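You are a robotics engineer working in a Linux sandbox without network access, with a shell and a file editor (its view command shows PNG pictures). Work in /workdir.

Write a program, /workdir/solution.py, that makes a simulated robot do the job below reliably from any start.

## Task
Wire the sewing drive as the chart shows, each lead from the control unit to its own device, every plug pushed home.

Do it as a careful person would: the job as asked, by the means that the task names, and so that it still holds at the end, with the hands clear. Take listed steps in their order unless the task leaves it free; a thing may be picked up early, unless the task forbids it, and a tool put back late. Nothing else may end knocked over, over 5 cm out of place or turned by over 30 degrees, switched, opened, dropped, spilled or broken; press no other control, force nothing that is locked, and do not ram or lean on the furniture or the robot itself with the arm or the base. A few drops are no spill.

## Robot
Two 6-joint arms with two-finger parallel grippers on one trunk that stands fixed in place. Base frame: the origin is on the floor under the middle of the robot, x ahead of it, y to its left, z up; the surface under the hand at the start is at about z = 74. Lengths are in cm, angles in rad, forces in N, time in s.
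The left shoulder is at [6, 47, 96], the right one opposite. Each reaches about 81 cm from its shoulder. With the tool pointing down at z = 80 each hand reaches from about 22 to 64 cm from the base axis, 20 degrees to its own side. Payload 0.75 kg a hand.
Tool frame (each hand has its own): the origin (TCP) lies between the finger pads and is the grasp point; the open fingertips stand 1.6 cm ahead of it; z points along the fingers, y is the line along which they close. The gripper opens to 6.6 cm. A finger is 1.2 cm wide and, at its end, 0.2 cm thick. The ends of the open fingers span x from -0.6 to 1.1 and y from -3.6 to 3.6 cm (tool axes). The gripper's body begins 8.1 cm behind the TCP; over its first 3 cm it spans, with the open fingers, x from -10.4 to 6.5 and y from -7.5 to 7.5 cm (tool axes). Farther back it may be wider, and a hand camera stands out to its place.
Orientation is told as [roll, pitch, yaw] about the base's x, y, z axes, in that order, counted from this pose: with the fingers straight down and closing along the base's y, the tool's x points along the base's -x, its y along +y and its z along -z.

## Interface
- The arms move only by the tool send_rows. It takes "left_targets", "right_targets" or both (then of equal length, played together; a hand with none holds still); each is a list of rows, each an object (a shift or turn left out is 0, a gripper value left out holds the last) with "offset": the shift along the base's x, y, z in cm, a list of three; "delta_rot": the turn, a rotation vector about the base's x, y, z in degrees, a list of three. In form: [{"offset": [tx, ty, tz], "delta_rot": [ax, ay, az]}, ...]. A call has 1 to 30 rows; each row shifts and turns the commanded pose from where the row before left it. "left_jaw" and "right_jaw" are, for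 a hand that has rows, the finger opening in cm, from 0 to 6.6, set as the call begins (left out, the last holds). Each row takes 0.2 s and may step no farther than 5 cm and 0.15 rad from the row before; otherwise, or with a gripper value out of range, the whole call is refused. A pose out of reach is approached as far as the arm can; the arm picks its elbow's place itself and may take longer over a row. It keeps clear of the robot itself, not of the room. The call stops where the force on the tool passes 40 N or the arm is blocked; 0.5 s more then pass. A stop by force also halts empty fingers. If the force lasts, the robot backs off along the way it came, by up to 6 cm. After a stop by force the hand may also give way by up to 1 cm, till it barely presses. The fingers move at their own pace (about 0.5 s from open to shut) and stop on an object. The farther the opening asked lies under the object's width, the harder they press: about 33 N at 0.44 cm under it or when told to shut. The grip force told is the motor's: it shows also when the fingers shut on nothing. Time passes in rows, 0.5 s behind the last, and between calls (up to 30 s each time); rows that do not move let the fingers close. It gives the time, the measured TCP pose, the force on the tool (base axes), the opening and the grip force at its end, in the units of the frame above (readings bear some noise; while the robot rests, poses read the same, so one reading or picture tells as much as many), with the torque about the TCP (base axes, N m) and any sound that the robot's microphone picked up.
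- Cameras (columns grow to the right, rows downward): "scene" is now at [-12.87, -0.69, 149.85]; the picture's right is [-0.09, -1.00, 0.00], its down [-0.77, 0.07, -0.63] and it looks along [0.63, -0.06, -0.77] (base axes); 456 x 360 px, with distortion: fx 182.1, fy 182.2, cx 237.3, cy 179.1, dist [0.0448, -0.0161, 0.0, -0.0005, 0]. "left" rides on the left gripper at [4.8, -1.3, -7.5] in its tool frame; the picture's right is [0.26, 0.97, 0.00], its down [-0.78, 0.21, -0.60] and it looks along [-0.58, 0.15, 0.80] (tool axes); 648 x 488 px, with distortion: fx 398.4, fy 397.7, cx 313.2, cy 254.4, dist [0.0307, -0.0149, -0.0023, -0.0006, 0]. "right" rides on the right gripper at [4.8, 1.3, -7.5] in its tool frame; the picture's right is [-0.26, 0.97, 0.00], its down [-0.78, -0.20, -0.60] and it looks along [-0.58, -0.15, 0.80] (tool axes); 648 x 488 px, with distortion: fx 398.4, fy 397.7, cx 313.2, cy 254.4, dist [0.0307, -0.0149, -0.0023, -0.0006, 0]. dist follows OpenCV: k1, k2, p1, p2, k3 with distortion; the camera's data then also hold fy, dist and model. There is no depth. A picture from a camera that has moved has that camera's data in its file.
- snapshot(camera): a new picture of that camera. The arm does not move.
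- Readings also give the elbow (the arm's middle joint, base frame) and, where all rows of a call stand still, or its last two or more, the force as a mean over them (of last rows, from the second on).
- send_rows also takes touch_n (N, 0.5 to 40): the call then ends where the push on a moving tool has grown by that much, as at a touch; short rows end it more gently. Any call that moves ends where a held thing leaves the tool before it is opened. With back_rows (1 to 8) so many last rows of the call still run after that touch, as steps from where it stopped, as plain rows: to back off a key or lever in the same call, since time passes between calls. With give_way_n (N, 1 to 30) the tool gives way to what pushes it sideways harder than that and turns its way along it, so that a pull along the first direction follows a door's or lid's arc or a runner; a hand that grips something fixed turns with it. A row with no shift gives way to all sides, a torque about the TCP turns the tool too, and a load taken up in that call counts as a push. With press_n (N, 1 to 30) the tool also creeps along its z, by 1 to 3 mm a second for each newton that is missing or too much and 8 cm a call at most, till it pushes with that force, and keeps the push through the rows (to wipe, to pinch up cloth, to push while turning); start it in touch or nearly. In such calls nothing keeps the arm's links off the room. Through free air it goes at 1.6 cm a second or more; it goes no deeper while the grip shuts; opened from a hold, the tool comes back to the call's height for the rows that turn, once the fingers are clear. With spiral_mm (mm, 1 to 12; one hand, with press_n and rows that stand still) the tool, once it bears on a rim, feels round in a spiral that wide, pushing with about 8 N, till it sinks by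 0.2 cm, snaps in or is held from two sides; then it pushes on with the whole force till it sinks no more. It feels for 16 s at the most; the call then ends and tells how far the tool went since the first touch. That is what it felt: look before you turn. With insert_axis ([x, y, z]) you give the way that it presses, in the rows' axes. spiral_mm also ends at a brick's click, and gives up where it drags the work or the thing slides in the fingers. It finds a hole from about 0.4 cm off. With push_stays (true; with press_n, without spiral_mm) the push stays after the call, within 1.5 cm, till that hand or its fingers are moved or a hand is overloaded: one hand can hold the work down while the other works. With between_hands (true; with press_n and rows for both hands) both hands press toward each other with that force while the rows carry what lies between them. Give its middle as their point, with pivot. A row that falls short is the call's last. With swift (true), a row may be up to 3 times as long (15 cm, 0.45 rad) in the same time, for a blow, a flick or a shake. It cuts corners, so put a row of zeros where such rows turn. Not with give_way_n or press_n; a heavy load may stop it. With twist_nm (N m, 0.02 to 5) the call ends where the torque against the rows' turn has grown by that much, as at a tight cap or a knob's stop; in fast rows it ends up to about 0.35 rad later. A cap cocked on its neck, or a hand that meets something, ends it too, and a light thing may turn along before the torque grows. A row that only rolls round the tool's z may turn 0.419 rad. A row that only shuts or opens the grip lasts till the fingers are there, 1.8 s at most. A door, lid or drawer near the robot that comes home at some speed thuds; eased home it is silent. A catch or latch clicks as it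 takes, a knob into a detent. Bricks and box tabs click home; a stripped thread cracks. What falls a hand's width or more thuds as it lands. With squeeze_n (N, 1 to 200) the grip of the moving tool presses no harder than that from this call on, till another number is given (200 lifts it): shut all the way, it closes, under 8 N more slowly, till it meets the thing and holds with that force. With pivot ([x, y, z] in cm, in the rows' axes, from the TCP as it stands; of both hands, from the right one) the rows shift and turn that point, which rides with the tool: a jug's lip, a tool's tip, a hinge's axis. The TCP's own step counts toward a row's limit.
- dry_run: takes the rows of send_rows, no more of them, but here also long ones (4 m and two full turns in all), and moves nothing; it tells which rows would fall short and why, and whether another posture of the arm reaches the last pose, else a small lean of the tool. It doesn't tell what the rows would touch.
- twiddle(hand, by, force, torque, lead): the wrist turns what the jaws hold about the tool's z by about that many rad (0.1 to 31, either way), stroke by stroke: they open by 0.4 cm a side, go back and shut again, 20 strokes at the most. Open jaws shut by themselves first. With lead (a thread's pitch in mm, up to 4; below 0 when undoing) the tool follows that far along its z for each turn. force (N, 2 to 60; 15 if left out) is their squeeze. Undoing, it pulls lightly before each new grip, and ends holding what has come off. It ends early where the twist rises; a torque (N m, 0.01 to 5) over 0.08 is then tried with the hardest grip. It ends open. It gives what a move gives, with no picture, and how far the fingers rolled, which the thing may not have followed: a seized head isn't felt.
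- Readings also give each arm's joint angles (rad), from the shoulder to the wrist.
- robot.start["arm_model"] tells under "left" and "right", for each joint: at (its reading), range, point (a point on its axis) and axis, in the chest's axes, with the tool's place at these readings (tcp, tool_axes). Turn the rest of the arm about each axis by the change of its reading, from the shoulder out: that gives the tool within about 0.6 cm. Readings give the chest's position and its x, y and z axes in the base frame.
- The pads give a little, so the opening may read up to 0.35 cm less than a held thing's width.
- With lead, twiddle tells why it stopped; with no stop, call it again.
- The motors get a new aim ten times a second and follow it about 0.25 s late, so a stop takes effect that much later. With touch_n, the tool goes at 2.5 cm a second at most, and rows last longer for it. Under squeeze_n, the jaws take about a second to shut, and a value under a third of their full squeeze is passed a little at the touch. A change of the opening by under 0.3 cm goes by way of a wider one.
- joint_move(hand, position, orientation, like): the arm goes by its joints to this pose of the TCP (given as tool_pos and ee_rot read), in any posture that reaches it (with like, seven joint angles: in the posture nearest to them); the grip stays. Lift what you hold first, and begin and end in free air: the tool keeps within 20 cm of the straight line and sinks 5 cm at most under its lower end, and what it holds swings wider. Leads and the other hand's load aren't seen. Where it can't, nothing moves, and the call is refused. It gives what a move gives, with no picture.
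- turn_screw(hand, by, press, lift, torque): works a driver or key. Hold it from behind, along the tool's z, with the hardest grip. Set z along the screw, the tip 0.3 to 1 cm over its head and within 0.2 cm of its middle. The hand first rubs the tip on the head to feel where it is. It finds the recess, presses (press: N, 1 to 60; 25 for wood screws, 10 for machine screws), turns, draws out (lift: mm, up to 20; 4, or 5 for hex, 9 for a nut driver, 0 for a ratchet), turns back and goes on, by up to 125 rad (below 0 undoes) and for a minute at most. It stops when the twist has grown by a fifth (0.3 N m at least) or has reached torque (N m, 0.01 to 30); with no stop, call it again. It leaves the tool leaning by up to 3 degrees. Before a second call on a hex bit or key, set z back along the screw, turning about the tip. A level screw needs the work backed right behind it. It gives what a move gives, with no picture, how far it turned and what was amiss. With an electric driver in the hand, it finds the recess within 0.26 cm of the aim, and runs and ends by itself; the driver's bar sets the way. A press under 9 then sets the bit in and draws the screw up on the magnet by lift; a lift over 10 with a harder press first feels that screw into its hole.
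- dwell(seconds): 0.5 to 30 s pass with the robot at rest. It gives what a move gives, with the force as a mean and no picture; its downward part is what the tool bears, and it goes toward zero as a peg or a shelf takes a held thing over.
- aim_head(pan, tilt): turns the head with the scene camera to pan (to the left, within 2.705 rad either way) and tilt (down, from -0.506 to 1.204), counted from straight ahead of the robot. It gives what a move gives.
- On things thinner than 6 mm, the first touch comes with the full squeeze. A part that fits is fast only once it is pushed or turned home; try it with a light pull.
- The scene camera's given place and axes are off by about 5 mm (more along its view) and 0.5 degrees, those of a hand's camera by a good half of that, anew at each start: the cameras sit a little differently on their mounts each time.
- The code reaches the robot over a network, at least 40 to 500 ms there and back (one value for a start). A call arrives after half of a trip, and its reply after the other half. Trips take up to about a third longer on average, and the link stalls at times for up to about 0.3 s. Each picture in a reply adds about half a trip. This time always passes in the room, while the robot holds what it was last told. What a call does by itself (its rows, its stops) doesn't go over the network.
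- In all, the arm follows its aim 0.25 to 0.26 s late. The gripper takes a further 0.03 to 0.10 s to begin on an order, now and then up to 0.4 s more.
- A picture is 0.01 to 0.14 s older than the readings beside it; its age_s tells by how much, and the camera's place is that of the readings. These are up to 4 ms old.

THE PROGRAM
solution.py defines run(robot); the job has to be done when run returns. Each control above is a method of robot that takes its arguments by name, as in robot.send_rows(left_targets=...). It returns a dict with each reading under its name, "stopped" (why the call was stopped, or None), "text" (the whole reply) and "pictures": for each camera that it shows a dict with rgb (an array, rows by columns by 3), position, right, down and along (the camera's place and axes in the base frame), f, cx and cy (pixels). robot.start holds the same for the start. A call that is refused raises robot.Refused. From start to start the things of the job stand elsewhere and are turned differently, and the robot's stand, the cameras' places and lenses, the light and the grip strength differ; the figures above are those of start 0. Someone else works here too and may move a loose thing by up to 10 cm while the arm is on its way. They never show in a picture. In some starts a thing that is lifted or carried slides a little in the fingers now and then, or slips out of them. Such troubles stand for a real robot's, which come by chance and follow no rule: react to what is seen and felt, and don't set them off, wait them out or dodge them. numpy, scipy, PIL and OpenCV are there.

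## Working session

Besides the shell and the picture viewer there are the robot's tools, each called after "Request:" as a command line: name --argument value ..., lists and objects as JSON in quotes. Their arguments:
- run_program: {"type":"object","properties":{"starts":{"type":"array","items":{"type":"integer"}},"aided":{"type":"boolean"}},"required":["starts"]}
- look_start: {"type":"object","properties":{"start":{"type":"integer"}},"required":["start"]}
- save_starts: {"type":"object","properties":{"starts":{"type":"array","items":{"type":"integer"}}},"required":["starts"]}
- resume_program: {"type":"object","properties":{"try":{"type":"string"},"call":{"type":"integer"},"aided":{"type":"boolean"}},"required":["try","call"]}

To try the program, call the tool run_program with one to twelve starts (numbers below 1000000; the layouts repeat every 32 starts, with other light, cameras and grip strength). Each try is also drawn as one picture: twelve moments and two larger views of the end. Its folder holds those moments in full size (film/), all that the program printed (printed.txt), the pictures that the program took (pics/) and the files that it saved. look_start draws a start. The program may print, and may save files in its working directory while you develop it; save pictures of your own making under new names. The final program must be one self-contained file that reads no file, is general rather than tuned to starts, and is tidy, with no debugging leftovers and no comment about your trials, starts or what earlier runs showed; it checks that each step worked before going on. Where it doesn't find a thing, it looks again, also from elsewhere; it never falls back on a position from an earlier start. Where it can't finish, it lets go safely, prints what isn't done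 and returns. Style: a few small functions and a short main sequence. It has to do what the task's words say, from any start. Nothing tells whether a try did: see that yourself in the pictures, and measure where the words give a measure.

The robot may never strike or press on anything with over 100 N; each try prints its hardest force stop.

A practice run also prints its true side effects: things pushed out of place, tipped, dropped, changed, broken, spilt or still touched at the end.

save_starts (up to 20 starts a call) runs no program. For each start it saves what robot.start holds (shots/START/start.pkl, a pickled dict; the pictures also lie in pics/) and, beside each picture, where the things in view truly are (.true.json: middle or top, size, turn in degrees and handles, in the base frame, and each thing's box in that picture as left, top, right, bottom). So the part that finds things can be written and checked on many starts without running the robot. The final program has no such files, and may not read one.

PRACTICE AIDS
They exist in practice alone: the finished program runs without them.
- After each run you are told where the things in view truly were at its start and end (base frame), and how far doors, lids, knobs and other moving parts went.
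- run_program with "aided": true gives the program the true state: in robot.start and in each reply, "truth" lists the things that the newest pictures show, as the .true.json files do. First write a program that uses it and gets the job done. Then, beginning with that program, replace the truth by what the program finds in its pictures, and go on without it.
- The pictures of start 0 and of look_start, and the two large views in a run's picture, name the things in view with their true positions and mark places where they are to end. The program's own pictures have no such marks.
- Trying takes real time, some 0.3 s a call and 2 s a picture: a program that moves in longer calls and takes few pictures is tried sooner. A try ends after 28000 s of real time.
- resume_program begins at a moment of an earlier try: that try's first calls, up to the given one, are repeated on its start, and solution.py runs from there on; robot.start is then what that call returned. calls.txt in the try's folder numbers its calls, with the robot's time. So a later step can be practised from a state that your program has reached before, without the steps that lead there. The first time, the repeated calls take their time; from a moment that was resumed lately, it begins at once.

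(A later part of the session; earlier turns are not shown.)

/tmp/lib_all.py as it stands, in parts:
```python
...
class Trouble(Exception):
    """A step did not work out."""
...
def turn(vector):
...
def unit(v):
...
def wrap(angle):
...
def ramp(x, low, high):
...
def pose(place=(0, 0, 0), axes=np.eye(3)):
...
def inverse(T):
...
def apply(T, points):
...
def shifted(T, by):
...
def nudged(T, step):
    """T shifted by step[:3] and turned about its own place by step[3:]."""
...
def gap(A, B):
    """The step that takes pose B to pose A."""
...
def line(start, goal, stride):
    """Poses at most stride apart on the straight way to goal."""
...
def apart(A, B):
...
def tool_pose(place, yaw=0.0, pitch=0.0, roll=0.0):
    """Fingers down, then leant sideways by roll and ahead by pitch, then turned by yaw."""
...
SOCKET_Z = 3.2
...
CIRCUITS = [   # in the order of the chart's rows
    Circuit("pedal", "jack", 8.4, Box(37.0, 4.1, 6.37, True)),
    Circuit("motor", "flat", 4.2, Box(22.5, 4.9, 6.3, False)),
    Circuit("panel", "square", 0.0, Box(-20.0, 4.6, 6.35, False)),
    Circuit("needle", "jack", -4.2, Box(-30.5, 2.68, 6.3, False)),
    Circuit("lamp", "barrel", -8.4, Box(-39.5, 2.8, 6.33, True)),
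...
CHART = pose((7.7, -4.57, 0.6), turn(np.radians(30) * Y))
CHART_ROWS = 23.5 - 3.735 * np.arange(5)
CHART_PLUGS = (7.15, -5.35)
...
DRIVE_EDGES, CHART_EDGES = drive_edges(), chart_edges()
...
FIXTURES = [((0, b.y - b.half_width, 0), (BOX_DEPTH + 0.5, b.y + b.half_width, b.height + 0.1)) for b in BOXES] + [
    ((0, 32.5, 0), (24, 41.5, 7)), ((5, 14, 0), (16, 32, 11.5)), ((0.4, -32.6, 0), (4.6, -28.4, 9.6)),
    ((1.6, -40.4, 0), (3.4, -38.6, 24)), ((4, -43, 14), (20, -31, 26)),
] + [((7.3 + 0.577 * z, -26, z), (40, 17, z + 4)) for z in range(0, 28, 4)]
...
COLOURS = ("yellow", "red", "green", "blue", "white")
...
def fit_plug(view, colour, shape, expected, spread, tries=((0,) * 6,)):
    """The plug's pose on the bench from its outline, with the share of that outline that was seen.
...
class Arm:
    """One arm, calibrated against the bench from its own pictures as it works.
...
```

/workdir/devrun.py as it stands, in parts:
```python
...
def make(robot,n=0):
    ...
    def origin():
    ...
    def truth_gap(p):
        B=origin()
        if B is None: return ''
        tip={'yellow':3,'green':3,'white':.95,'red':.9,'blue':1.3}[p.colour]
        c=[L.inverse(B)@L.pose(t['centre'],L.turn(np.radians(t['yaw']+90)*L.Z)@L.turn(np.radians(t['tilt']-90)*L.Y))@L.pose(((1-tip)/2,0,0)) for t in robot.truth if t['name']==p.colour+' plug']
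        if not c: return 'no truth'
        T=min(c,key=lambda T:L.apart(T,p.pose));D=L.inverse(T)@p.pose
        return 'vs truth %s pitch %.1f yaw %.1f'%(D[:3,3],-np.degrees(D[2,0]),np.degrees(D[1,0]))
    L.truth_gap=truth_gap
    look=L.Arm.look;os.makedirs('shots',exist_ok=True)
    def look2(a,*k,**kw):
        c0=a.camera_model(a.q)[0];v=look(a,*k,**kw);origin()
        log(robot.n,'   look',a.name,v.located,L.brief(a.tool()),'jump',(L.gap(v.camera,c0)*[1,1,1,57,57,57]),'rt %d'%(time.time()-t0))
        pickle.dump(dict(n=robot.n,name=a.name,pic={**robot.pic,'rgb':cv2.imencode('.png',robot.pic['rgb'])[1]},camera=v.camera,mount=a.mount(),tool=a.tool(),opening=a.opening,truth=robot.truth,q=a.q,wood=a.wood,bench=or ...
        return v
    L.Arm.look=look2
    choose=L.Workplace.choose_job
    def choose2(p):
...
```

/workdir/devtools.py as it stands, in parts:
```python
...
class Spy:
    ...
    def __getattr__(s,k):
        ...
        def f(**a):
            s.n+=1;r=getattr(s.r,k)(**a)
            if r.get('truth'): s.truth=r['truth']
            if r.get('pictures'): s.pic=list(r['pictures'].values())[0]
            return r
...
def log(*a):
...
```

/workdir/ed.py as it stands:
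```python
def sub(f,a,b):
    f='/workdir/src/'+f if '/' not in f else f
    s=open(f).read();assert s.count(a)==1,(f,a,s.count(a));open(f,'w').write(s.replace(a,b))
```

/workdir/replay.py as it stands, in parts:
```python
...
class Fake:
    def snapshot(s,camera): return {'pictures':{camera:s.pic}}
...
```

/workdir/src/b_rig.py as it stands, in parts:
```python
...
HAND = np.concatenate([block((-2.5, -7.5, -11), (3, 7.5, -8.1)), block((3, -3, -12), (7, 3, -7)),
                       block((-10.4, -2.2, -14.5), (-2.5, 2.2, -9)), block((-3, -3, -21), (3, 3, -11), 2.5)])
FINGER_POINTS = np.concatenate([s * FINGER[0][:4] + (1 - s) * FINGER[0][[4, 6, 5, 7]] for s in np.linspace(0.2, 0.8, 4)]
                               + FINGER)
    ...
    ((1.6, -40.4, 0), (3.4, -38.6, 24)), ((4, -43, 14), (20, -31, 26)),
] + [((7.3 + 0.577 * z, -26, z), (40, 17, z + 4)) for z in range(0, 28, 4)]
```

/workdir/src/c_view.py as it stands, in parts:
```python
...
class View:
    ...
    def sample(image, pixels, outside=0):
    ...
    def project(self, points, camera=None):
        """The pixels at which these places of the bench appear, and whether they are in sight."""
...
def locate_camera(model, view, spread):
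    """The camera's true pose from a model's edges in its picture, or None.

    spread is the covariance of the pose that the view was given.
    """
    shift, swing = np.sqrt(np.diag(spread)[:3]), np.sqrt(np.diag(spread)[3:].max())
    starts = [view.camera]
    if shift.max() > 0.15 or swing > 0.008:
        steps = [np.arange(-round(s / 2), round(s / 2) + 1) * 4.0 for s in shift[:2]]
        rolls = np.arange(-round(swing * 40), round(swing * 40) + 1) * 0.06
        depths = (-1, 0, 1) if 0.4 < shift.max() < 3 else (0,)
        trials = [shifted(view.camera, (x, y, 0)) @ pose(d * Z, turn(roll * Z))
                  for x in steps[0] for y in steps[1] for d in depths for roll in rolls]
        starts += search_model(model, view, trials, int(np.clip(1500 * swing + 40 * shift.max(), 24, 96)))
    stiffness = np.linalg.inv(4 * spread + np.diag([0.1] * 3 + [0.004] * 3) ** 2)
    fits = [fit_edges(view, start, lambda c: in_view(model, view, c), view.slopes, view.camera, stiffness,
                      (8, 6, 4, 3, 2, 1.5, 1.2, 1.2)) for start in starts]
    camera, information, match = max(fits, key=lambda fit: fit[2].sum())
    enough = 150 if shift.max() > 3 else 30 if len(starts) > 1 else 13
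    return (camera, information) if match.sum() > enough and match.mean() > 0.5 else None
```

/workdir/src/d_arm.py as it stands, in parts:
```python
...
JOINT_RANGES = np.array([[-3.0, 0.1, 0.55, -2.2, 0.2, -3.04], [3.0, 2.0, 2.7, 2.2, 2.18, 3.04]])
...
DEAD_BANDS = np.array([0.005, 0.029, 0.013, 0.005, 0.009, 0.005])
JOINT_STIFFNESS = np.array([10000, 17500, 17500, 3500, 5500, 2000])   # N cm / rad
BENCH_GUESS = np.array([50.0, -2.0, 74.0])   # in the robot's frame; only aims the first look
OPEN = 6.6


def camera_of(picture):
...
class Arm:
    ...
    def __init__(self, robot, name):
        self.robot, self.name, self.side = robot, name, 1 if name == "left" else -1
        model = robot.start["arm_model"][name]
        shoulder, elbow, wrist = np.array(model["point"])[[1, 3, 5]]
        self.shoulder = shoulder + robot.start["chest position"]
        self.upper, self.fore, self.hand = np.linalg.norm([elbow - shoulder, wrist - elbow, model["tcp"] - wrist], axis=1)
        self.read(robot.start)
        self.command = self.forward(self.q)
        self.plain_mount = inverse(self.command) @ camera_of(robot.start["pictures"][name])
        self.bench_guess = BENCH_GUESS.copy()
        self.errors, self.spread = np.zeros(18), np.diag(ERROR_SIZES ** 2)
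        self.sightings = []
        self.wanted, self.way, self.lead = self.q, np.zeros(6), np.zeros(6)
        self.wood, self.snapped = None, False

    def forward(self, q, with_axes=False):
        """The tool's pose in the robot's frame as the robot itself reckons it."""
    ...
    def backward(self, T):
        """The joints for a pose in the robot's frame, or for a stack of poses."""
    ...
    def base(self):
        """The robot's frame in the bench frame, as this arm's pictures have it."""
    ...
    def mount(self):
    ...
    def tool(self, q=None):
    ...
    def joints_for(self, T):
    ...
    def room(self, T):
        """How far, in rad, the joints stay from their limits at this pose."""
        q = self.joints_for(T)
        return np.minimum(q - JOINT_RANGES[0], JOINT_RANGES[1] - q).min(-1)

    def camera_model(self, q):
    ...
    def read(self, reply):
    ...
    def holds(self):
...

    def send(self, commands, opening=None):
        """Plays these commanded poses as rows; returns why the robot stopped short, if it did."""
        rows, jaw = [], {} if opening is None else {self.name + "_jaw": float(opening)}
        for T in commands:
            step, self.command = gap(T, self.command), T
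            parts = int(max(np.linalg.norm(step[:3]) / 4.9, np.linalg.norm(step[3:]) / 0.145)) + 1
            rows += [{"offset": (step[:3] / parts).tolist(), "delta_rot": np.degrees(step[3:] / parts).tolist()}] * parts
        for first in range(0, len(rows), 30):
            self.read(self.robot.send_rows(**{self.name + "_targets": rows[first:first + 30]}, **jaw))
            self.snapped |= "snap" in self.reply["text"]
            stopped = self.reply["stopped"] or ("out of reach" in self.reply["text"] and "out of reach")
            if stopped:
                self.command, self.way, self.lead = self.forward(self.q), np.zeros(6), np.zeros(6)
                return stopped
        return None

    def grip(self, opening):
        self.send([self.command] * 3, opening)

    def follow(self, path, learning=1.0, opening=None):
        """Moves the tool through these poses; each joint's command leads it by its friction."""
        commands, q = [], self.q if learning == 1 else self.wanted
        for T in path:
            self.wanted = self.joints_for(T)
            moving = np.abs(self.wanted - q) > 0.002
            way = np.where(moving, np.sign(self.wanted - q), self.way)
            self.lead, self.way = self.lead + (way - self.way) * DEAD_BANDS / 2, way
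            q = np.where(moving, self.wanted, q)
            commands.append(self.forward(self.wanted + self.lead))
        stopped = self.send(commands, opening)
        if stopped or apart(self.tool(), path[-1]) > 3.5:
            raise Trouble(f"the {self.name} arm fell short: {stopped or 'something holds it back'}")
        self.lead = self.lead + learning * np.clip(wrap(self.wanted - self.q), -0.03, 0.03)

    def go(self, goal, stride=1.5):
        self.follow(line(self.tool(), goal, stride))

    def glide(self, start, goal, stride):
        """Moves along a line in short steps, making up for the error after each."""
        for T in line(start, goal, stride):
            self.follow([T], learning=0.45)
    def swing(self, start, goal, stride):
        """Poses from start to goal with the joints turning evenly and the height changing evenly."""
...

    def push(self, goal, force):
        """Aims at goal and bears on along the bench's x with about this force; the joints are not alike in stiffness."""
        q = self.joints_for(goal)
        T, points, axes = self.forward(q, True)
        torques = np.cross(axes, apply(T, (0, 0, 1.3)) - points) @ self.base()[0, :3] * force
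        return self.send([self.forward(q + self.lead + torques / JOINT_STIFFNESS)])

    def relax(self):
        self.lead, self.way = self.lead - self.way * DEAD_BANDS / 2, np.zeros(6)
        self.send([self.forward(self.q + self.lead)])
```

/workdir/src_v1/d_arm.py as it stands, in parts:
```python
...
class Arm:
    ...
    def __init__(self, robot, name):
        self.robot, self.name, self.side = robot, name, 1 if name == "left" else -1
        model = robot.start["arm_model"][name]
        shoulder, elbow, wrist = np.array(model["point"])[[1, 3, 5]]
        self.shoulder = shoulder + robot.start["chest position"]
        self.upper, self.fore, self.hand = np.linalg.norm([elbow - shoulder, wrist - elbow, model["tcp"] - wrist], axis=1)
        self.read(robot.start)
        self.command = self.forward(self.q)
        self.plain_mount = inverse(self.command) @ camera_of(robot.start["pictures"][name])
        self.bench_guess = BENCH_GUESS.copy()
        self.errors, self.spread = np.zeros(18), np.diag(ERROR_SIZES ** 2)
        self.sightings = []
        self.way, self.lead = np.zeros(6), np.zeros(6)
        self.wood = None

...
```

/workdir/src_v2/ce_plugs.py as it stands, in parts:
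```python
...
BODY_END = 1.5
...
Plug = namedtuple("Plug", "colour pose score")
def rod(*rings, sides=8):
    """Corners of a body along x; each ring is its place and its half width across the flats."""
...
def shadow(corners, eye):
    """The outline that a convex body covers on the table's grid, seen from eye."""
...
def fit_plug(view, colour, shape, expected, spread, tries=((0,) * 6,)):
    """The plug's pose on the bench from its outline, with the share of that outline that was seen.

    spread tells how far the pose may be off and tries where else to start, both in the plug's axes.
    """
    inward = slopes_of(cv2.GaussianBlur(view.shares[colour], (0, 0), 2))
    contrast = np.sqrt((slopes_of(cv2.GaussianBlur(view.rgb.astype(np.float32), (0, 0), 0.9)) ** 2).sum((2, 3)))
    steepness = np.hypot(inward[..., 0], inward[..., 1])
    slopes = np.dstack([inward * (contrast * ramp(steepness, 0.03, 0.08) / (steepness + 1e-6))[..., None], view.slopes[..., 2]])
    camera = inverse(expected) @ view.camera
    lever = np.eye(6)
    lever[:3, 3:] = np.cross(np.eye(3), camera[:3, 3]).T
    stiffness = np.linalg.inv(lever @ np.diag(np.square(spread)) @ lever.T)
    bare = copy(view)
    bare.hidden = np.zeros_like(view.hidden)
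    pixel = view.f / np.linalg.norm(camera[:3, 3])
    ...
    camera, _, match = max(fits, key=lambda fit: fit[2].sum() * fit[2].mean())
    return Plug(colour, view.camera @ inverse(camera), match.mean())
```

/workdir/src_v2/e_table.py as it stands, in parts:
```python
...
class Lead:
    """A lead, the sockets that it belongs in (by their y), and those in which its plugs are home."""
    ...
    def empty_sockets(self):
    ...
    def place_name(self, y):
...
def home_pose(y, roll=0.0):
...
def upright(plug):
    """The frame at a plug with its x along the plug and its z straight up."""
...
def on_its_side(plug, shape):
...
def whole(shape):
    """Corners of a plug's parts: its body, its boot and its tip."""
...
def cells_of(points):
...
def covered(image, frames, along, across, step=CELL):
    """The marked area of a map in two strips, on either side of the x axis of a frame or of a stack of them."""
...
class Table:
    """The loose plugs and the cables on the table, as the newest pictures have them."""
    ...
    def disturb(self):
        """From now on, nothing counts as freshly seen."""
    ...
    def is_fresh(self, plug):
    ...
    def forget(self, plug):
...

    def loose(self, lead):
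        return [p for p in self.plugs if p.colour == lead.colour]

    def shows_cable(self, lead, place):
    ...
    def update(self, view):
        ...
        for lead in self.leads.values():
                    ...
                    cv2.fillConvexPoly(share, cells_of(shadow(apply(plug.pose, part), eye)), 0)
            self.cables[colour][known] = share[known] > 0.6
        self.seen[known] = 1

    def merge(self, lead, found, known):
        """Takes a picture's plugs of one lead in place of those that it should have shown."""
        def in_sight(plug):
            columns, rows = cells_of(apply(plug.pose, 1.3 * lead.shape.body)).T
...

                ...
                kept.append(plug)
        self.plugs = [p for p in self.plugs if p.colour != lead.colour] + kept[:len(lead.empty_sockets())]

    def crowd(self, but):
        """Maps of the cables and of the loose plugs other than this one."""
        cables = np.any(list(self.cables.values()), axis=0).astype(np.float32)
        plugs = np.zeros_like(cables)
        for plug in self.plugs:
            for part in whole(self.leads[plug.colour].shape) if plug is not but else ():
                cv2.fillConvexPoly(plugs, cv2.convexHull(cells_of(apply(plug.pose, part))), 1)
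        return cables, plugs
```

```bash
cd /workdir; cat > /tmp/e.py <<'E'
import sys; sys.path.insert(0,'/workdir')
from ed import sub
# ---- base
sub('b_rig.py','''FINGER_POINTS = np''','''HAND_CORNERS = np.c_[HAND, np.ones(len(HAND))][ConvexHull(HAND).vertices]
FINGER_POINTS = np''')
sub('b_rig.py','''[((7.3 + 0.577 * z, -26, z), (40, 17, z + 4))''','''[((5.6 + 0.577 * z, -30, z), (40, 21, z + 4))''')
sub('c_view.py','''    enough = 150 if shift.max() > 3 else 30 if len(starts) > 1 else 13
    return (camera, information) if match.sum() > enough and match.mean() > 0.5 else None''',
'''    points, share = (150, 0.65) if shift.max() > 3 else (30, 0.5) if len(starts) > 1 else (13, 0.5)
    return (camera, information) if match.sum() > points and match.mean() > share else None''')
# ---- arm
sub('d_arm.py','[10000, 17500','[7000, 17500')
sub('d_arm.py','''OPEN = 6.6
''','''PLATFORM_X, PLATFORM_Z = 17.5, 87.0   # the hand has to stay ahead of or above the robot's own platform
OPEN = 6.6
''')
sub('d_arm.py','self.wood, self.snapped = None, False','self.wood = None')
sub('d_arm.py','''        """How far, in rad, the joints stay from their limits at this pose."""
        q = self.joints_for(T)
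        return np.minimum(q - JOINT_RANGES[0], JOINT_RANGES[1] - q).min(-1)
''','''        """How far, in rad, the joints stay from their limits at this pose; nearness to the platform counts alike."""
        q = self.joints_for(T)
        x, _, z = np.moveaxis((inverse(self.base()) @ T)[..., :3, :] @ HAND_CORNERS.T, -2, 0)
        return np.minimum(np.minimum(q - JOINT_RANGES[0], JOINT_RANGES[1] - q).min(-1),
                          0.15 * np.maximum(x - PLATFORM_X, z - PLATFORM_Z).min(-1))
''')
s=open('/workdir/src/d_arm.py').read()
a=s.index('    def send(self');b=s.index('    def go(self')
s=s[:a]+'''    def send(self, commands, opening=None):
        """Plays these commanded poses as rows; returns why the robot stopped short, if it did."""
        rows, jaw = [], {} if opening is None else {self.name + "_jaw": float(opening)}
        elbow_step = 0.03 if self.holds() else 0.06
        for T in commands:
            step, bend = gap(T, self.command), abs(self.backward(T)[2] - self.backward(self.command)[2])
            parts = int(max(np.linalg.norm(step[:3]) / 4.9, np.linalg.norm(step[3:]) / 0.145, bend / elbow_step)) + 1
            rows += [{"offset": (step[:3] / parts).tolist(), "delta_rot": np.degrees(step[3:] / parts).tolist()}] * parts
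            self.command = T
        for first in range(0, len(rows), 30):
            try:
                self.read(self.robot.send_rows(**{self.name + "_targets": rows[first:first + 30]}, **jaw))
                stopped = self.reply["stopped"] or next((words for words in SHORTFALLS if words in self.reply["text"]), None)
            except self.robot.Refused as refusal:
                stopped = str(refusal)
            if stopped:
                self.command = self.forward(self.q)
                return stopped
        return None

    def grip(self, opening):
        self.send([self.command] * 3, opening)

    def take_up_friction(self, change):
        """Lets the command lead the joints that this change moves by their friction; tells which those are."""
        moving = np.abs(change) > 0.002
        way = np.where(moving, np.sign(change), self.way)
        self.lead, self.way = self.lead + (way - self.way) * DEAD_BANDS / 2, way
        return moving

    def follow(self, path, learning=1.0, opening=None):
        """Moves the tool through these poses, and learns from what it lags at the end."""
        commands, q = [], self.q if learning == 1 else self.wanted
        for T in path:
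            self.wanted = self.joints_for(T)
            q = np.where(self.take_up_friction(self.wanted - q), self.wanted, q)
            commands.append(self.forward(self.wanted + self.lead))
        stopped = self.send(commands, opening)
        if stopped or apart(self.tool(), path[-1]) > 3.5:
            self.way, self.lead = np.zeros(6), np.zeros(6)
            if np.linalg.norm(self.force) < 25:
                self.command = self.forward(self.q)
            raise Trouble(f"the {self.name} arm fell short: {stopped or 'something holds it back'}")
        self.lead = self.lead + learning * np.clip(wrap(self.wanted - self.q), -0.03, 0.03)

'''+s[b:]
a=s.index('    def push(self');b=s.index('    def relax(self')
s=s[:a]+'''    def push(self, goal, force):
        """Aims at goal and bears on along the bench's x with about this force; the joints are not alike in stiffness."""
        q = self.joints_for(goal)
        self.take_up_friction(self.joints_for(shifted(goal, 0.3 * np.sign(force) * X)) - q)
        T, points, axes = self.forward(q, True)
        torques = np.cross(axes, apply(T, (0, 0, 1.3)) - points) @ self.base()[0, :3] * force
        return self.send([self.forward(q + self.lead + torques / JOINT_STIFFNESS)])

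'''+s[b:]
s=s.replace('''OPEN = 6.6
''','''OPEN = 6.6
SHORTFALLS = ("out of reach", "commanded pose is now the measured")
''')
open('/workdir/src/d_arm.py','w').write(s)
# ---- plugs
sub('ce_plugs.py','''    return Plug(colour, view.camera @ inverse(camera), match.mean())
''','''    return Plug(colour, view.camera @ inverse(camera), match.mean())


def is_reversed(view, plug):
    """Whether the lead's colour goes on beyond the end taken for the tip rather than the one taken for the boot."""
    beyond = np.linspace(2.0, 2.9, 10)[:, None] * X
    boot, tip = [view.sample(view.shares[plug.colour], view.project(apply(plug.pose, way * beyond))[0]).mean() for way in (-1, 1)]
    note('      ends', boot, tip)
    return tip > boot + 0.4
''')
# ---- table
sub('e_table.py','''            self.cables[colour][known] = share[known] > 0.6
        self.seen[known] = 1
''','''            self.cables[colour][known] = share[known] > 0.6
        for plug in self.plugs:   # a metal tip looks like white cable
            tip = rod((BODY_END, 0.6), (BODY_END + self.leads[plug.colour].shape.tip + 0.3, 0.6))
            cv2.fillConvexPoly(self.cables["white"].view(np.uint8), cells_of(shadow(apply(plug.pose, tip), eye)), 0)
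        self.seen[known] = 1
''')
sub('e_table.py','''    def crowd(self, but):
        """Maps of the cables and of the loose plugs other than this one."""
        cables = np.any(list(self.cables.values()), axis=0).astype(np.float32)
        plugs = np.zeros_like(cables)
        for plug in self.plugs:
            for part in whole(self.leads[plug.colour].shape) if plug is not but else ():
''','''    def crowd(self, but):
        """Maps of the cables and of the loose plugs, without this one plug or this whole lead."""
        cables = np.any([self.cables[c] for c, lead in self.leads.items() if lead is not but], axis=0).astype(np.float32)
        plugs = np.zeros_like(cables)
        for plug in self.plugs:
            lead = self.leads[plug.colour]
            for part in whole(lead.shape) if plug is not but and lead is not but else ():
''')
E
python3 /tmp/e.py; grep -rhoE "(stopped in|fell short|out of reach|row [0-9]+ )[^\"]{0,200}" runs/015*/out.txt runs/015*/printed.txt | sed -E 's/[0-9]+/N/g' | sort | uniq -c | sort -rn | head -20
```

```text
     57 fell short: stopped in row N (right hand): the force on the tool passed its limit at N N (the readings are from after the stop); the commanded pose is now the measured one
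     29 stopped in row N (right hand): the force on the tool passed its limit at N N (the readings are from after the stop); the commanded pose is now the measured one False
     28 fell short: out of reach
     23 fell short: something holds it back
     18 fell short: stopped in row N (left hand): the force on the tool passed its limit at N N (the readings are from after the stop); the commanded pose is now the measured one
     15 stopped in row N (left hand): the force on the tool passed its limit at N N (the readings are from after the stop); the commanded pose is now the measured one False
      2 fell short: stopped in row N (left hand): the held thing left the tool; the commanded pose is now the measured one
      1 stopped in row N (right hand): the force on the tool passed its limit at N N (the readings are from after the stop); the commanded pose is now the measured one True
      1 stopped in row N (left hand): the force on the tool passed its limit at N N (the readings are from after the stop); the commanded pose is now the measured one True
```

```bash
cd /workdir; cat > src/f_plan.py <<'E'
# ---------------------------------------------------------------- choosing what to do

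# A grasp pinches a plug that far along it; hold is the tool's pose in the plug's upright frame.
# A plain grasp serves for plugging in; crossed tells of a cable over the plug ahead of the fingers.
Grasp = namedtuple("Grasp", "cost arm plug along pitch posture hold opening plain crossed")
# A job takes a plug to a socket or to a spot on the table. With both, the whole lead is hoisted clear
# of the others on the way to the socket, and its other plug is laid down at the spot.
Job = namedtuple("Job", "cost grasp socket spot")
NO_JOB = Job(np.inf, None, None, None)
PITCHES = np.radians([-30, -15, 0, 10, 20, 28, 35, 40])
ALONGS = {-0.1: 0.0, -0.55: 0.3, 0.35: 0.3, -0.95: 1.0, 0.9: 1.5, -2.35: 3.0, 3.0: 3.0}   # with their costs
FINGER_GAP = 0.55
THIN = 0.35   # half the width of a plug's boot or tip
CABLE_LENGTH = 42.0
HANG = 46.0   # a lead that hangs from this height clears the table
DETOUR = 7.0   # the cost of putting a plug down on the way
HOPELESS = 25.0
NO_LOAD = np.zeros((0, 3))


def clearance(tool, opening, leads, load=NO_LOAD):
    """The least distance of the hand and its load from what stands on the bench and from plugs that are home."""
    finger = FINGER_POINTS + opening / 2 * Y
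    body = apply(tool, HAND)
    points = np.r_[body, apply(tool, np.r_[finger, finger * [1, -1, 1], load])]
    seated = [((-3.6, y - lead.shape.half_width, SOCKET_Z - 0.7), (0, y + lead.shape.half_width, SOCKET_Z + 0.7))
              for lead in leads.values() for y in lead.home]
    boxes = np.array(FIXTURES + seated, float)
    boxes = boxes[((boxes[:, 0] < points.max(0) + 2) & (boxes[:, 1] > points.min(0) - 2)).all(1)]
    near = points[points[:, 0] > -6, None]
    outside = np.maximum(np.maximum(boxes[:, 0] - near, near - boxes[:, 1]), 0)
    return min(np.sqrt((outside ** 2).sum(-1).min(initial=4.0)), body[:, 2].min() - 1.2, points[:, 2].min() + 0.4)


def pinch(along, pitch, backward, axis_height):
    """The tool's pose in a level plug's frame, its fingers reaching down past the plug's axis."""
    height = 0.17 + 1.65 * np.cos(pitch) + 0.62 * abs(np.sin(pitch)) - axis_height
    return pose(along * X) @ tool_pose((height * np.tan(pitch) * (1 if backward else -1), 0, height), np.pi * backward, pitch)


def standing(plug, shape):
    """A lying plug's half width and the height of its axis."""
    return (shape.half_height, shape.half_width) if on_its_side(plug, shape) else (shape.half_width, shape.half_height)


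def ways_to_grasp(arm, plug, table, failed):
    """Grasps on the body, boot or tip; next to the drive also ones with the hand leaning away from it."""
    shape = table.leads[plug.colour].shape
    half, height = standing(plug.pose, shape)
    frame, (cables, others) = upright(plug.pose), table.crowd(plug)
    tried = [g for g in failed if g.plug.colour == plug.colour and apart(g.plug.pose, plug.pose) < 2.5]
    leans = np.sign(frame[0, 1]) * np.array([0, 0.22, 0.44] if frame[0, 3] > -7 else [0])
    for along, lean in product([a for a in ALONGS if a < BODY_END + shape.tip - 1], leans):
        inner = half if abs(along) < BODY_END else THIN
        reach = height - (inner + FINGER_GAP + 0.1) * abs(np.sin(lean))
        beside = (inner + 0.15, inner + FINGER_GAP + 0.5)
        crossed = covered(cables, frame, (along, BODY_END + shape.tip + 0.5), (0, half + 0.5)) > 0.4
        cost = ALONGS[along] + 6 * covered(cables, frame, (along - 0.85, along + 0.85), beside) + 2 * crossed
        cost += 6 * ramp(plug.score, 0.7, 0.45) + 6 * abs(lean)
        for pitch, backward in product(PITCHES, (False, True)) if reach > 0.3 else ():
            hold = pose(axes=turn(lean * X)) @ pinch(along, pitch, backward, reach)
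            room, overhang = arm.room(frame @ hold), 2.2 * np.sin(pitch) * (1 if backward else -1)
            if room > 0.02 and (along > -BODY_END or overhang < 0.1):
                extra = 12 * covered(others, frame, (along - 0.8 + min(overhang, 0), along + 0.8 + max(overhang, 0)), beside)
                extra += 4 * ramp(room, 0.3, 0) + 1.5 * abs(pitch - 0.4)
                extra += sum(1 + 2 * (g.along == along) + (g.pitch == pitch) + (g.arm is arm) for g in tried)
                plain = not (backward or lean or on_its_side(plug.pose, shape)) and pitch >= 0 and -1 < along < 0.5
                yield Grasp(cost + extra, arm, plug, along, pitch, (arm.name, pitch, backward, lean),
                            hold, 2 * (inner + FINGER_GAP), plain, crossed)


def way_into(arm, lead, y, hold, leads, margin):
    """The cost of seating a plug that is held like this, and the plug's pose at home; None if it can't be done."""
    ways = []
    for roll in np.radians([0, -12, 12, -22, 22, -32, 32] if lead.shape.round else [0]):
        tool = home_pose(y, roll) @ hold
        room = arm.room(np.array([shifted(tool, by) for by in ((0, 0, 0), (-lead.shape.tip - 4.5, 0, 0), (-3, 0, 4))])).min()
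        if room > margin - 0.1:
            ways.append((4 * ramp(room, 0.45, 0) + abs(roll), roll))
    stretch = lead.shape.tip * ramp(np.linalg.norm((apply(arm.base(), arm.shoulder) - y * Y)[:2]), 58, 72)
    for cost, roll in sorted(ways):
        tool = home_pose(y, roll) @ hold
        if min(clearance(shifted(tool, up * Z), 2 * lead.shape.half_width + 0.6, leads) for up in (0, 3)) > 0.1 + margin:
            return cost + stretch, home_pose(y, roll)
    return None


def way_down(arm, spot, hold, sideways, leads):
    """The tool's pose for letting a plug go at a spot, or None; one on its side is let go leaning, to fall flat."""
    frames = [pose(1.2 * Z, turn(lean * X)) for lean in (0.8, -0.8)] if sideways else [pose(0.3 * Z)]
    tools = [spot @ frame @ hold for frame in frames]
    return max([T for T in tools if arm.room(T) > 0.03 and clearance(T, 3, leads) > 0.35], key=arm.room, default=None)


def way_to_hoist(arm, shape, hold, start, spot):
    """Three poses of the tool: a held plug's lead hangs over start, it hangs over the spot, its other plug lies there.

    A flat plug comes to lie flat if the hand faces along the spot, one way or the other.
    """
    heading = np.arctan2(spot[1, 0], spot[0, 0])
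    yaws = [heading + np.pi, heading] + ([0, 0.5, -0.5, 1, -1] if shape.round else [])
    over = apply(spot, (BODY_END + shape.tip + 1.5) * X) * [1, 1, 0] + HANG * Z
    places = np.array([(*start[:2], HANG), over, over - 14 * spot[:3, 0] - 17 * Z])
    tools = np.array([[[tool_pose(place, yaw, pitch) for pitch in np.radians(range(20, 81, 15))] for yaw in yaws] for place in places])
    tools = tools @ pose(-apply(inverse(hold), -5 * X))
    room = np.minimum(arm.room(tools), 0.25)
    best = room.max(2).min(0).argmax()
    return tools[range(3), best, room[:, best].argmax(1)]


def burial(lead, plug):
    """The harm in finishing a lead while another's plug lies within its loop, the more the nearer to the drive."""
    ends = lead.circuit.unit_y, lead.circuit.device.y
    half, (x, y) = abs(ends[0] - ends[1]) / 2, plug.pose[:2, 3]
    depth = np.sqrt(2 * (CABLE_LENGTH / np.pi) ** 2 - half ** 2)
    within = ramp(np.hypot(min(x + 4, 0) / depth, (y - np.mean(ends)) / (half + 1)), 1.3, 0.9)
    return within * (2 + 6 * ramp(x, -12, -5))


class Planner:
    """Finds the cheapest next job. Leads are wired one after the other, so that each lies over the earlier ones."""

    def __init__(self, arms, table):
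        self.arms, self.table, self.leads = arms, table, table.leads
        self.failed, self.known = [], {}
        self.in_hand = None   # the lead whose plug was last moved to a better spot

    def begun(self):
        return [lead for lead in self.leads.values() if len(lead.home) == 1]

    def next_job(self):
        """A job for a plug on the table: straight into a socket, or else to a better spot."""
        self.known = {}
        best, choices = NO_JOB, []
        for lead, delay in sorted(self.delays().items(), key=lambda item: item[1]):
            for plug in self.table.loose(lead) if delay < best.cost else ():
                choices.append(self.grasps(plug, delay))
                best = self.direct_job(choices[-1], lead.empty_sockets(), not lead.home, best)
        for grasps in choices:
            best = self.staging_job(grasps, best)
        return best

    def job_in_socket(self, plug, y, hoist):
        """A job for the plug in socket y: pushing it on, or pulling it out to hoist its lead."""
        self.known = {}
        return self.direct_job(self.grasps(plug, 0), [y], hoist, NO_JOB)

    def delays(self):
        """The leads that may be taken next, each with the cost of doing so."""
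        if self.begun():
            return dict.fromkeys(self.begun(), 0)
        leads = [lead for lead in self.leads.values() if not lead.home]
        harm = {(a, b): sum(burial(a, plug) for plug in self.table.loose(b)) for a, b in permutations(leads, 2)}
        orders = {order: sum(harm[pair] for pair in combinations(order, 2)) for order in permutations(leads)}
        return {a: min(cost for order, cost in orders.items() if order[0] is a) + 4 * (a is not self.in_hand) for a in leads}

    def grasps(self, plug, delay):
        return sorted((g._replace(cost=g.cost + delay) for arm in self.arms
                       for g in ways_to_grasp(arm, plug, self.table, self.failed)), key=lambda g: g.cost)

    def fits(self, grasp):
        return clearance(upright(grasp.plug.pose) @ grasp.hold, grasp.opening, self.leads) > (0.35 if grasp.plain else 0.2)

    def socket_cost(self, arm, lead, y, along, pitch):
        key = (arm, y, along, pitch)
        if key not in self.known:
            way = way_into(arm, lead, y, pinch(along, pitch, False, lead.shape.half_height), self.leads, 0.15)
            self.known[key] = way[0] if way else np.inf
        return self.known[key]

    def onward_cost(self, lead, spots, sockets, hoist):
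        """What it would cost to take a plug from each of these spots, or lying a little askew, to one of these sockets."""
        spots = np.array([spots @ pose(axes=turn(askew * Z)) for askew in (0, 0.5, -0.5)])
        costs = np.full(spots.shape[:-2], HOPELESS)
        for arm, pitch in product(self.arms, PITCHES[2:]):
            entry = min(self.socket_cost(arm, lead, y, -0.1, pitch) + (self.landing(arm, lead, y)[0] if hoist else 0) for y in sockets)
            if entry < HOPELESS:
                room = arm.room(spots @ pinch(-0.1, pitch, False, lead.shape.half_height))
                costs = np.minimum(costs, entry + 4 * ramp(room, 0.35, 0.05) + 1.5 * abs(pitch - 0.4) + HOPELESS * (room < 0.05))
        return np.average(costs, axis=0, weights=(3, 1, 1))

    def crowd_cost(self, spots, shape, but, scatter):
        crowd = cv2.dilate(np.maximum(*self.table.crowd(but)), np.ones((3, 3), np.uint8))
        return (covered(crowd, spots, (-2.2, 2 + shape.tip), (0.2, 1), 0.4)
                + covered(crowd, spots, (-1.8 - scatter, 1.8 + scatter), (1, 2.6 + scatter), 0.4)) / (1 + scatter)

    def landing(self, arm, lead, y):
        """The cost and the best spot for laying down a lead's other plug on the way to socket y."""
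        if (arm, y) not in self.known:
            shape, best = lead.shape, (np.inf, None)
            spots = np.array([pose((px, py, shape.half_height), turn(np.arctan2(py - y, px + 9) * Z))
                              for px, py in product((-19, -16, -13, -10), range(-48, 49, 2)) if 20 < np.hypot(py - y, px + 9) < 34])
            costs = self.onward_cost(lead, spots, set(lead.empty_sockets()) - {y}, False) + self.crowd_cost(spots, shape, lead, 1.2)
            for cost, spot in zip(np.sort(costs), spots[np.argsort(costs)]):
                if cost < best[0]:
                    room = arm.room(way_to_hoist(arm, shape, pinch(-0.1, 0.4, False, shape.half_height), spot[:3, 3], spot)).min()
                    if room > 0.05 and cost + 3 * ramp(room, 0.25, 0.05) < best[0]:
                        best = (cost + 3 * ramp(room, 0.25, 0.05), spot)
            self.known[arm, y] = best
        return self.known[arm, y]

    def direct_job(self, grasps, sockets, hoist, best):
        for g, y in product(grasps, sockets):
            if g.plain and g.cost < best.cost:
                lead = self.leads[g.plug.colour]
                cost, spot = g.cost + self.socket_cost(g.arm, lead, y, g.along, g.pitch), None
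                if hoist and cost < best.cost:
                    extra, spot = self.landing(g.arm, lead, y)
                    cost += extra
                if cost < best.cost and self.fits(g):
                    best = Job(cost, g, y, spot)
        return best

    def spots_for(self, plug):
        """Level poses on the table, and what each costs as a stop on this plug's way to a socket."""
        lead, middle = self.leads[plug.colour], self.arms[0].base()[1, 3]
        spots = np.array([pose((x, middle + y, lead.shape.half_height), turn(yaw * Z))
                          for x, y, yaw in product(np.arange(-18, -8, 1.5), range(-24, 25, 2), np.arange(12) * np.pi / 6)])
        ends = [p.pose for p in self.table.loose(lead) if p is not plug] + [shifted(home_pose(y), -5 * X) for y in lead.home]
        cable = spots[:, :3, 3] - (ends + [plug.pose @ pose(-15 * X)])[0][:3, 3]
        cost = self.onward_cost(lead, spots, lead.empty_sockets(), not lead.home) + self.crowd_cost(spots, lead.shape, plug, 0)
        cost += (1 + 3 * len(lead.home)) * np.maximum(np.linalg.norm(cable, axis=1) - CABLE_LENGTH + 5, 0)
        cost += 1.5 * (1 - (spots[:, :3, 0] * unit(cable)).sum(1))
        return spots, cost + 0.03 * np.linalg.norm(spots[:, :3, 3] - plug.pose[:3, 3], axis=1)

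    def staging_job(self, grasps, best):
        postures = {}
        for g in grasps:
            if g.cost + DETOUR < best.cost and g.posture not in postures and self.fits(g):
                postures[g.posture] = g
        if postures:
            shape = self.leads[grasps[0].plug.colour].shape
            spots, spot_costs = self.spots_for(grasps[0].plug)
        for g in postures.values():
            costs = g.cost + DETOUR + spot_costs + 30 * ramp(g.arm.room(spots @ g.hold), 0.15, 0.03)
            for k in np.argsort(costs)[:60]:
                if costs[k] < best.cost and way_down(g.arm, spots[k], g.hold, on_its_side(g.plug.pose, shape), self.leads) is not None:
                    best = Job(costs[k], g, None, spots[k])
        return best


E
cat > src/g_work.py <<'E'
# ---------------------------------------------------------------- getting about and looking

# Poses for first looks at the drive, for the left arm: x, y, z and yaw, pitch, roll in degrees.
FIRST_LOOKS = [(-23, 12, 17, -28, 8, 0), (-25, 10, 21, -15, 20, 0), (-13, 13, 9, -25, 20, 0),
               (-16, 17, 14, 40, 10, 10), (-10, 30, 9, 0, 5, -10), (-16, 38, 16, -55, 0, 0)]
CHART_LOOKS = [(-20, 6, 22, -15, 35, 0), (-16, 14, 26, -35, 45, 0), (-24, 0, 28, 0, 40, 0)]


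class Workplace:
    def __init__(self, robot):
        self.arms = [Arm(robot, name) for name in ("left", "right")]
        self.leads, self.parked = {}, set()
        self.table = Table(self.leads)
        self.planner = Planner(self.arms, self.table)
        self.chart_votes = np.zeros((len(CIRCUITS), len(COLOURS)))
        self.ajar = None   # a plug that sticks in its socket but is not home, and that socket
        self.doubted = []   # the sockets that have failed a closing check

    def travel(self, arm, goal, opening=None, load=NO_LOAD):
        """Takes the hand to goal, with the other hand out of the way."""
        for other in self.arms:
            if other is not arm:
                self.park(other)
        self.parked.discard(arm)
        self.route(arm, goal, opening, load)

    def route(self, arm, goal, opening=None, load=NO_LOAD):
        """Goes up, across and down, by the first route that is clear."""
        start, routes = arm.tool(), []
        stride, lowest = (2.0, 11) if len(load) else (4.0, 8)
        width = arm.opening if opening is None else opening
        floor = min(0.8, *[clearance(T, width, self.leads, load) for T in (start, goal)]) - 0.15
        for back, height in product((0, 5, 10), (lowest, lowest + 3, lowest + 8)):
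            up, over = [shifted(T, max(0, height - T[2, 3]) * Z) for T in (start, goal)]
            away, back_in = [shifted(T, -min(back, max(0, T[0, 3] + 22)) * X) for T in (up, over)]
            path = line(start, up, 2) + line(up, away, stride) + arm.swing(away, back_in, stride)
            path += line(back_in, over, stride) + line(over, goal, 1.5)
            path = [T for T, before in zip(path, [start] + path) if np.abs(gap(T, before)).max() > 1e-3] or [goal]
            worst = min(min(clearance(T, width, self.leads, load) for T in path) - floor, 3 * (arm.room(np.array(path)).min() + 0.1))
            routes.append((worst, path))
            if worst > 0:
                break
        note('      route', len(routes), max(r[0] for r in routes)) if len(routes) > 8 else None
        arm.follow(max(routes, key=lambda r: r[0])[1], opening=opening)

    def park(self, arm):
        if arm not in self.parked:
            self.route(arm, tool_pose((-22, arm.base()[1, 3] + 44 * arm.side, 22)))
            self.parked.add(arm)

    def look_at_drive(self, arm, x, y, z, yaw, pitch, roll):
        goal = tool_pose((x, y * arm.side, z), *np.radians([yaw * arm.side, pitch, roll * arm.side]))
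        if not arm.sightings:
            goal[:3, 3] = min(x, -22), goal[1, 3], max(z, 17)
        while arm.room(goal) < 0.1 and abs(goal[1, 3]) < 45:
            goal = shifted(goal, (-0.5, 2 * arm.side, 0))
        self.travel(arm, goal)
        view = arm.look()
        if arm.sightings and view.shares and not self.chart_is_read():
            self.read_chart(view)

    def get_bearings(self, arm):
        """Calibrates an arm on the drive, and reads the chart on the way."""
        for look in FIRST_LOOKS * 2:
            if len(arm.sightings) < len(FIRST_LOOKS):
                self.look_at_drive(arm, *look)
        if len(arm.sightings) < 3:
            raise Trouble(f"the {arm.name} camera does not find the drive")

    def read_chart(self, view):
        """Finds the chart, which stands loose, and counts the colours that its rows show."""
        sighting = locate_camera(CHART_EDGES, view, np.diag([3.1, 4, 0.3, 0.02, 0.02, 0.04]) ** 2)
        note('chart at', sighting and gap(sighting[0], view.camera) * [1, 1, 1, 57, 57, 57])
        if sighting and abs(sighting[0][2, 3] - view.camera[2, 3]) < 1:
            spots = [[(0, u + du, v + dv) for u, du, dv in product(CHART_PLUGS, (-0.6, 0, 0.6), (-0.3, 0.3))] for v in CHART_ROWS]
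            pixels, shown = view.project(apply(CHART, spots), sighting[0])
            self.chart_votes += np.array([(view.sample(view.shares[c], pixels) * shown).sum(1) for c in COLOURS]).T

    def chart_is_read(self):
        return (self.chart_votes[linear_sum_assignment(-self.chart_votes)] > 3).sum() >= len(CIRCUITS) - 1

    def assign_leads(self):
        for arm, look in product(self.arms, CHART_LOOKS):
            if not self.chart_is_read():
                self.look_at_drive(arm, *look)
        if not self.chart_is_read():
            raise Trouble("the chart cannot be read")
        rows, columns = linear_sum_assignment(-self.chart_votes)
        note('chart', self.chart_votes[rows, columns], [COLOURS[c] for c in columns])
        self.leads.update({COLOURS[c]: Lead(COLOURS[c], CIRCUITS[r]) for r, c in zip(rows, columns)})

    def look_down(self, place, height=18.0, yaw=0.0, rather=None):
        """A picture of a place from as steeply above as an arm can get; None if neither gets there."""
        def awkwardness(option):
            arm, pitch, aside = option
            return pitch + 0.04 * aside + 0.3 * (arm is not (rather or self.arms[int(place[1] < arm.base()[1, 3])]))

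        for arm, pitch, aside in sorted(product(self.arms, np.radians([-22, -12, 0, 12]), (0, 4, 8, 14)), key=awkwardness):
            goal = tool_pose((0, 0, height), yaw, pitch)
            camera = goal @ arm.mount()
            ray = camera[:3, 2] - 0.12 * camera[:3, 1]
            goal = shifted(goal, np.r_[place[:2], 0] - camera[:3, 3] + ray * camera[2, 3] / ray[2] + aside * arm.side * Y)
            if arm.room(goal) > 0.03 and clearance(goal, OPEN, self.leads) > 1:
                self.travel(arm, goal, OPEN)
                return arm.look()
        return None

    def look_at_table(self, place, height=18.0, yaw=0.0, rather=None):
        view = self.look_down(place, height, yaw, rather)
        if view:
            self.table.update(view)

    def search(self, leads, near):
        """Looks over the table, from near outward and then from closer, till these leads' plugs are accounted for."""
        middle = self.arms[0].base()[1, 3]
        high = [((-13, middle + y), 21, 0) for y in (-44, -27, -9, 9, 27, 44)]
        low = [((x, y), 13, yaw) for y in np.arange(-48, 49, 12) for x, yaw in ((-6, 0), (-20, 0.6 * np.sign(y)))]
        for stations in (high, low):
            for place, height, yaw in sorted(stations, key=lambda s: np.linalg.norm(np.subtract(s[0], near[:2]))):
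                missing = [lead for lead in leads if len(self.table.loose(lead)) < len(lead.empty_sockets())]
                if any(stations is high or self.table.shows_cable(lead, place) for lead in missing):
                    self.look_at_table(place, height, yaw)

    def job_on_table(self):
        """The next job, for a plug and a spot that have been seen since anything was last moved."""
        searched = False
        for _ in range(10):
            job = self.planner.next_job()
            if job is NO_JOB:
                if searched:
                    break
                self.table.plugs, searched = [], True
                self.search(self.planner.begun() or self.leads.values(), self.arms[0].tool()[:3, 3])
            elif not self.table.is_fresh(job.grasp.plug):
                plug = job.grasp.plug
                self.look_at_table(plug.pose[:3, 3], rather=job.grasp.arm)
                self.table.forget(plug)
                self.search([self.leads[plug.colour]], plug.pose[:3, 3])
            elif job.spot is not None and covered(self.table.seen, job.spot, (-2, 2), (0, 2)) < 8 and not searched:
                self.look_at_table(job.spot[:3, 3], rather=job.grasp.arm)
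            else:
                break
        return job

    def choose_job(self):
        """First a plug that is ajar; a lead whose second plug can't be got at is begun afresh."""
        job, self.ajar = self.planner.job_in_socket(*self.ajar, False) if self.ajar else NO_JOB, None
        if job is not NO_JOB:
            return job
        job = self.job_on_table()
        for lead in self.planner.begun() if job.cost > HOPELESS else ():
            y = lead.home.pop()
            afresh = self.planner.job_in_socket(Plug(lead.colour, home_pose(y), 1.0), y, True)
            if afresh is not NO_JOB:
                return afresh
            lead.home.add(y)
        return job

    def inspect(self, lead, y, view, slack):
        """Notes whether a socket's plug is home within this slack, ajar or missing; in doubt it looks again."""
        home, shape, found = home_pose(y), lead.shape, []
        for yaw in (None, 0.0, 0.5 * np.sign(y + 0.1)):
            view = view if yaw is None else self.look_down((-3, y), 14, yaw)
            if view and view.project(apply(home, shape.body))[1].mean() > 0.5:
                seen = fit_plug(view, lead.colour, shape, home, (1.0, 0.08, 0.08, 0.3 if shape.round else 0.05, 0.05, 0.05),
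                                [(-out, 0, 0, 0, 0, 0) for out in np.arange(0, shape.tip, 0.6)])
                note('home fit', lead.colour, y, seen.score, gap(seen.pose, home) * [1, 1, 1, 57, 57, 57], truth_gap(seen))
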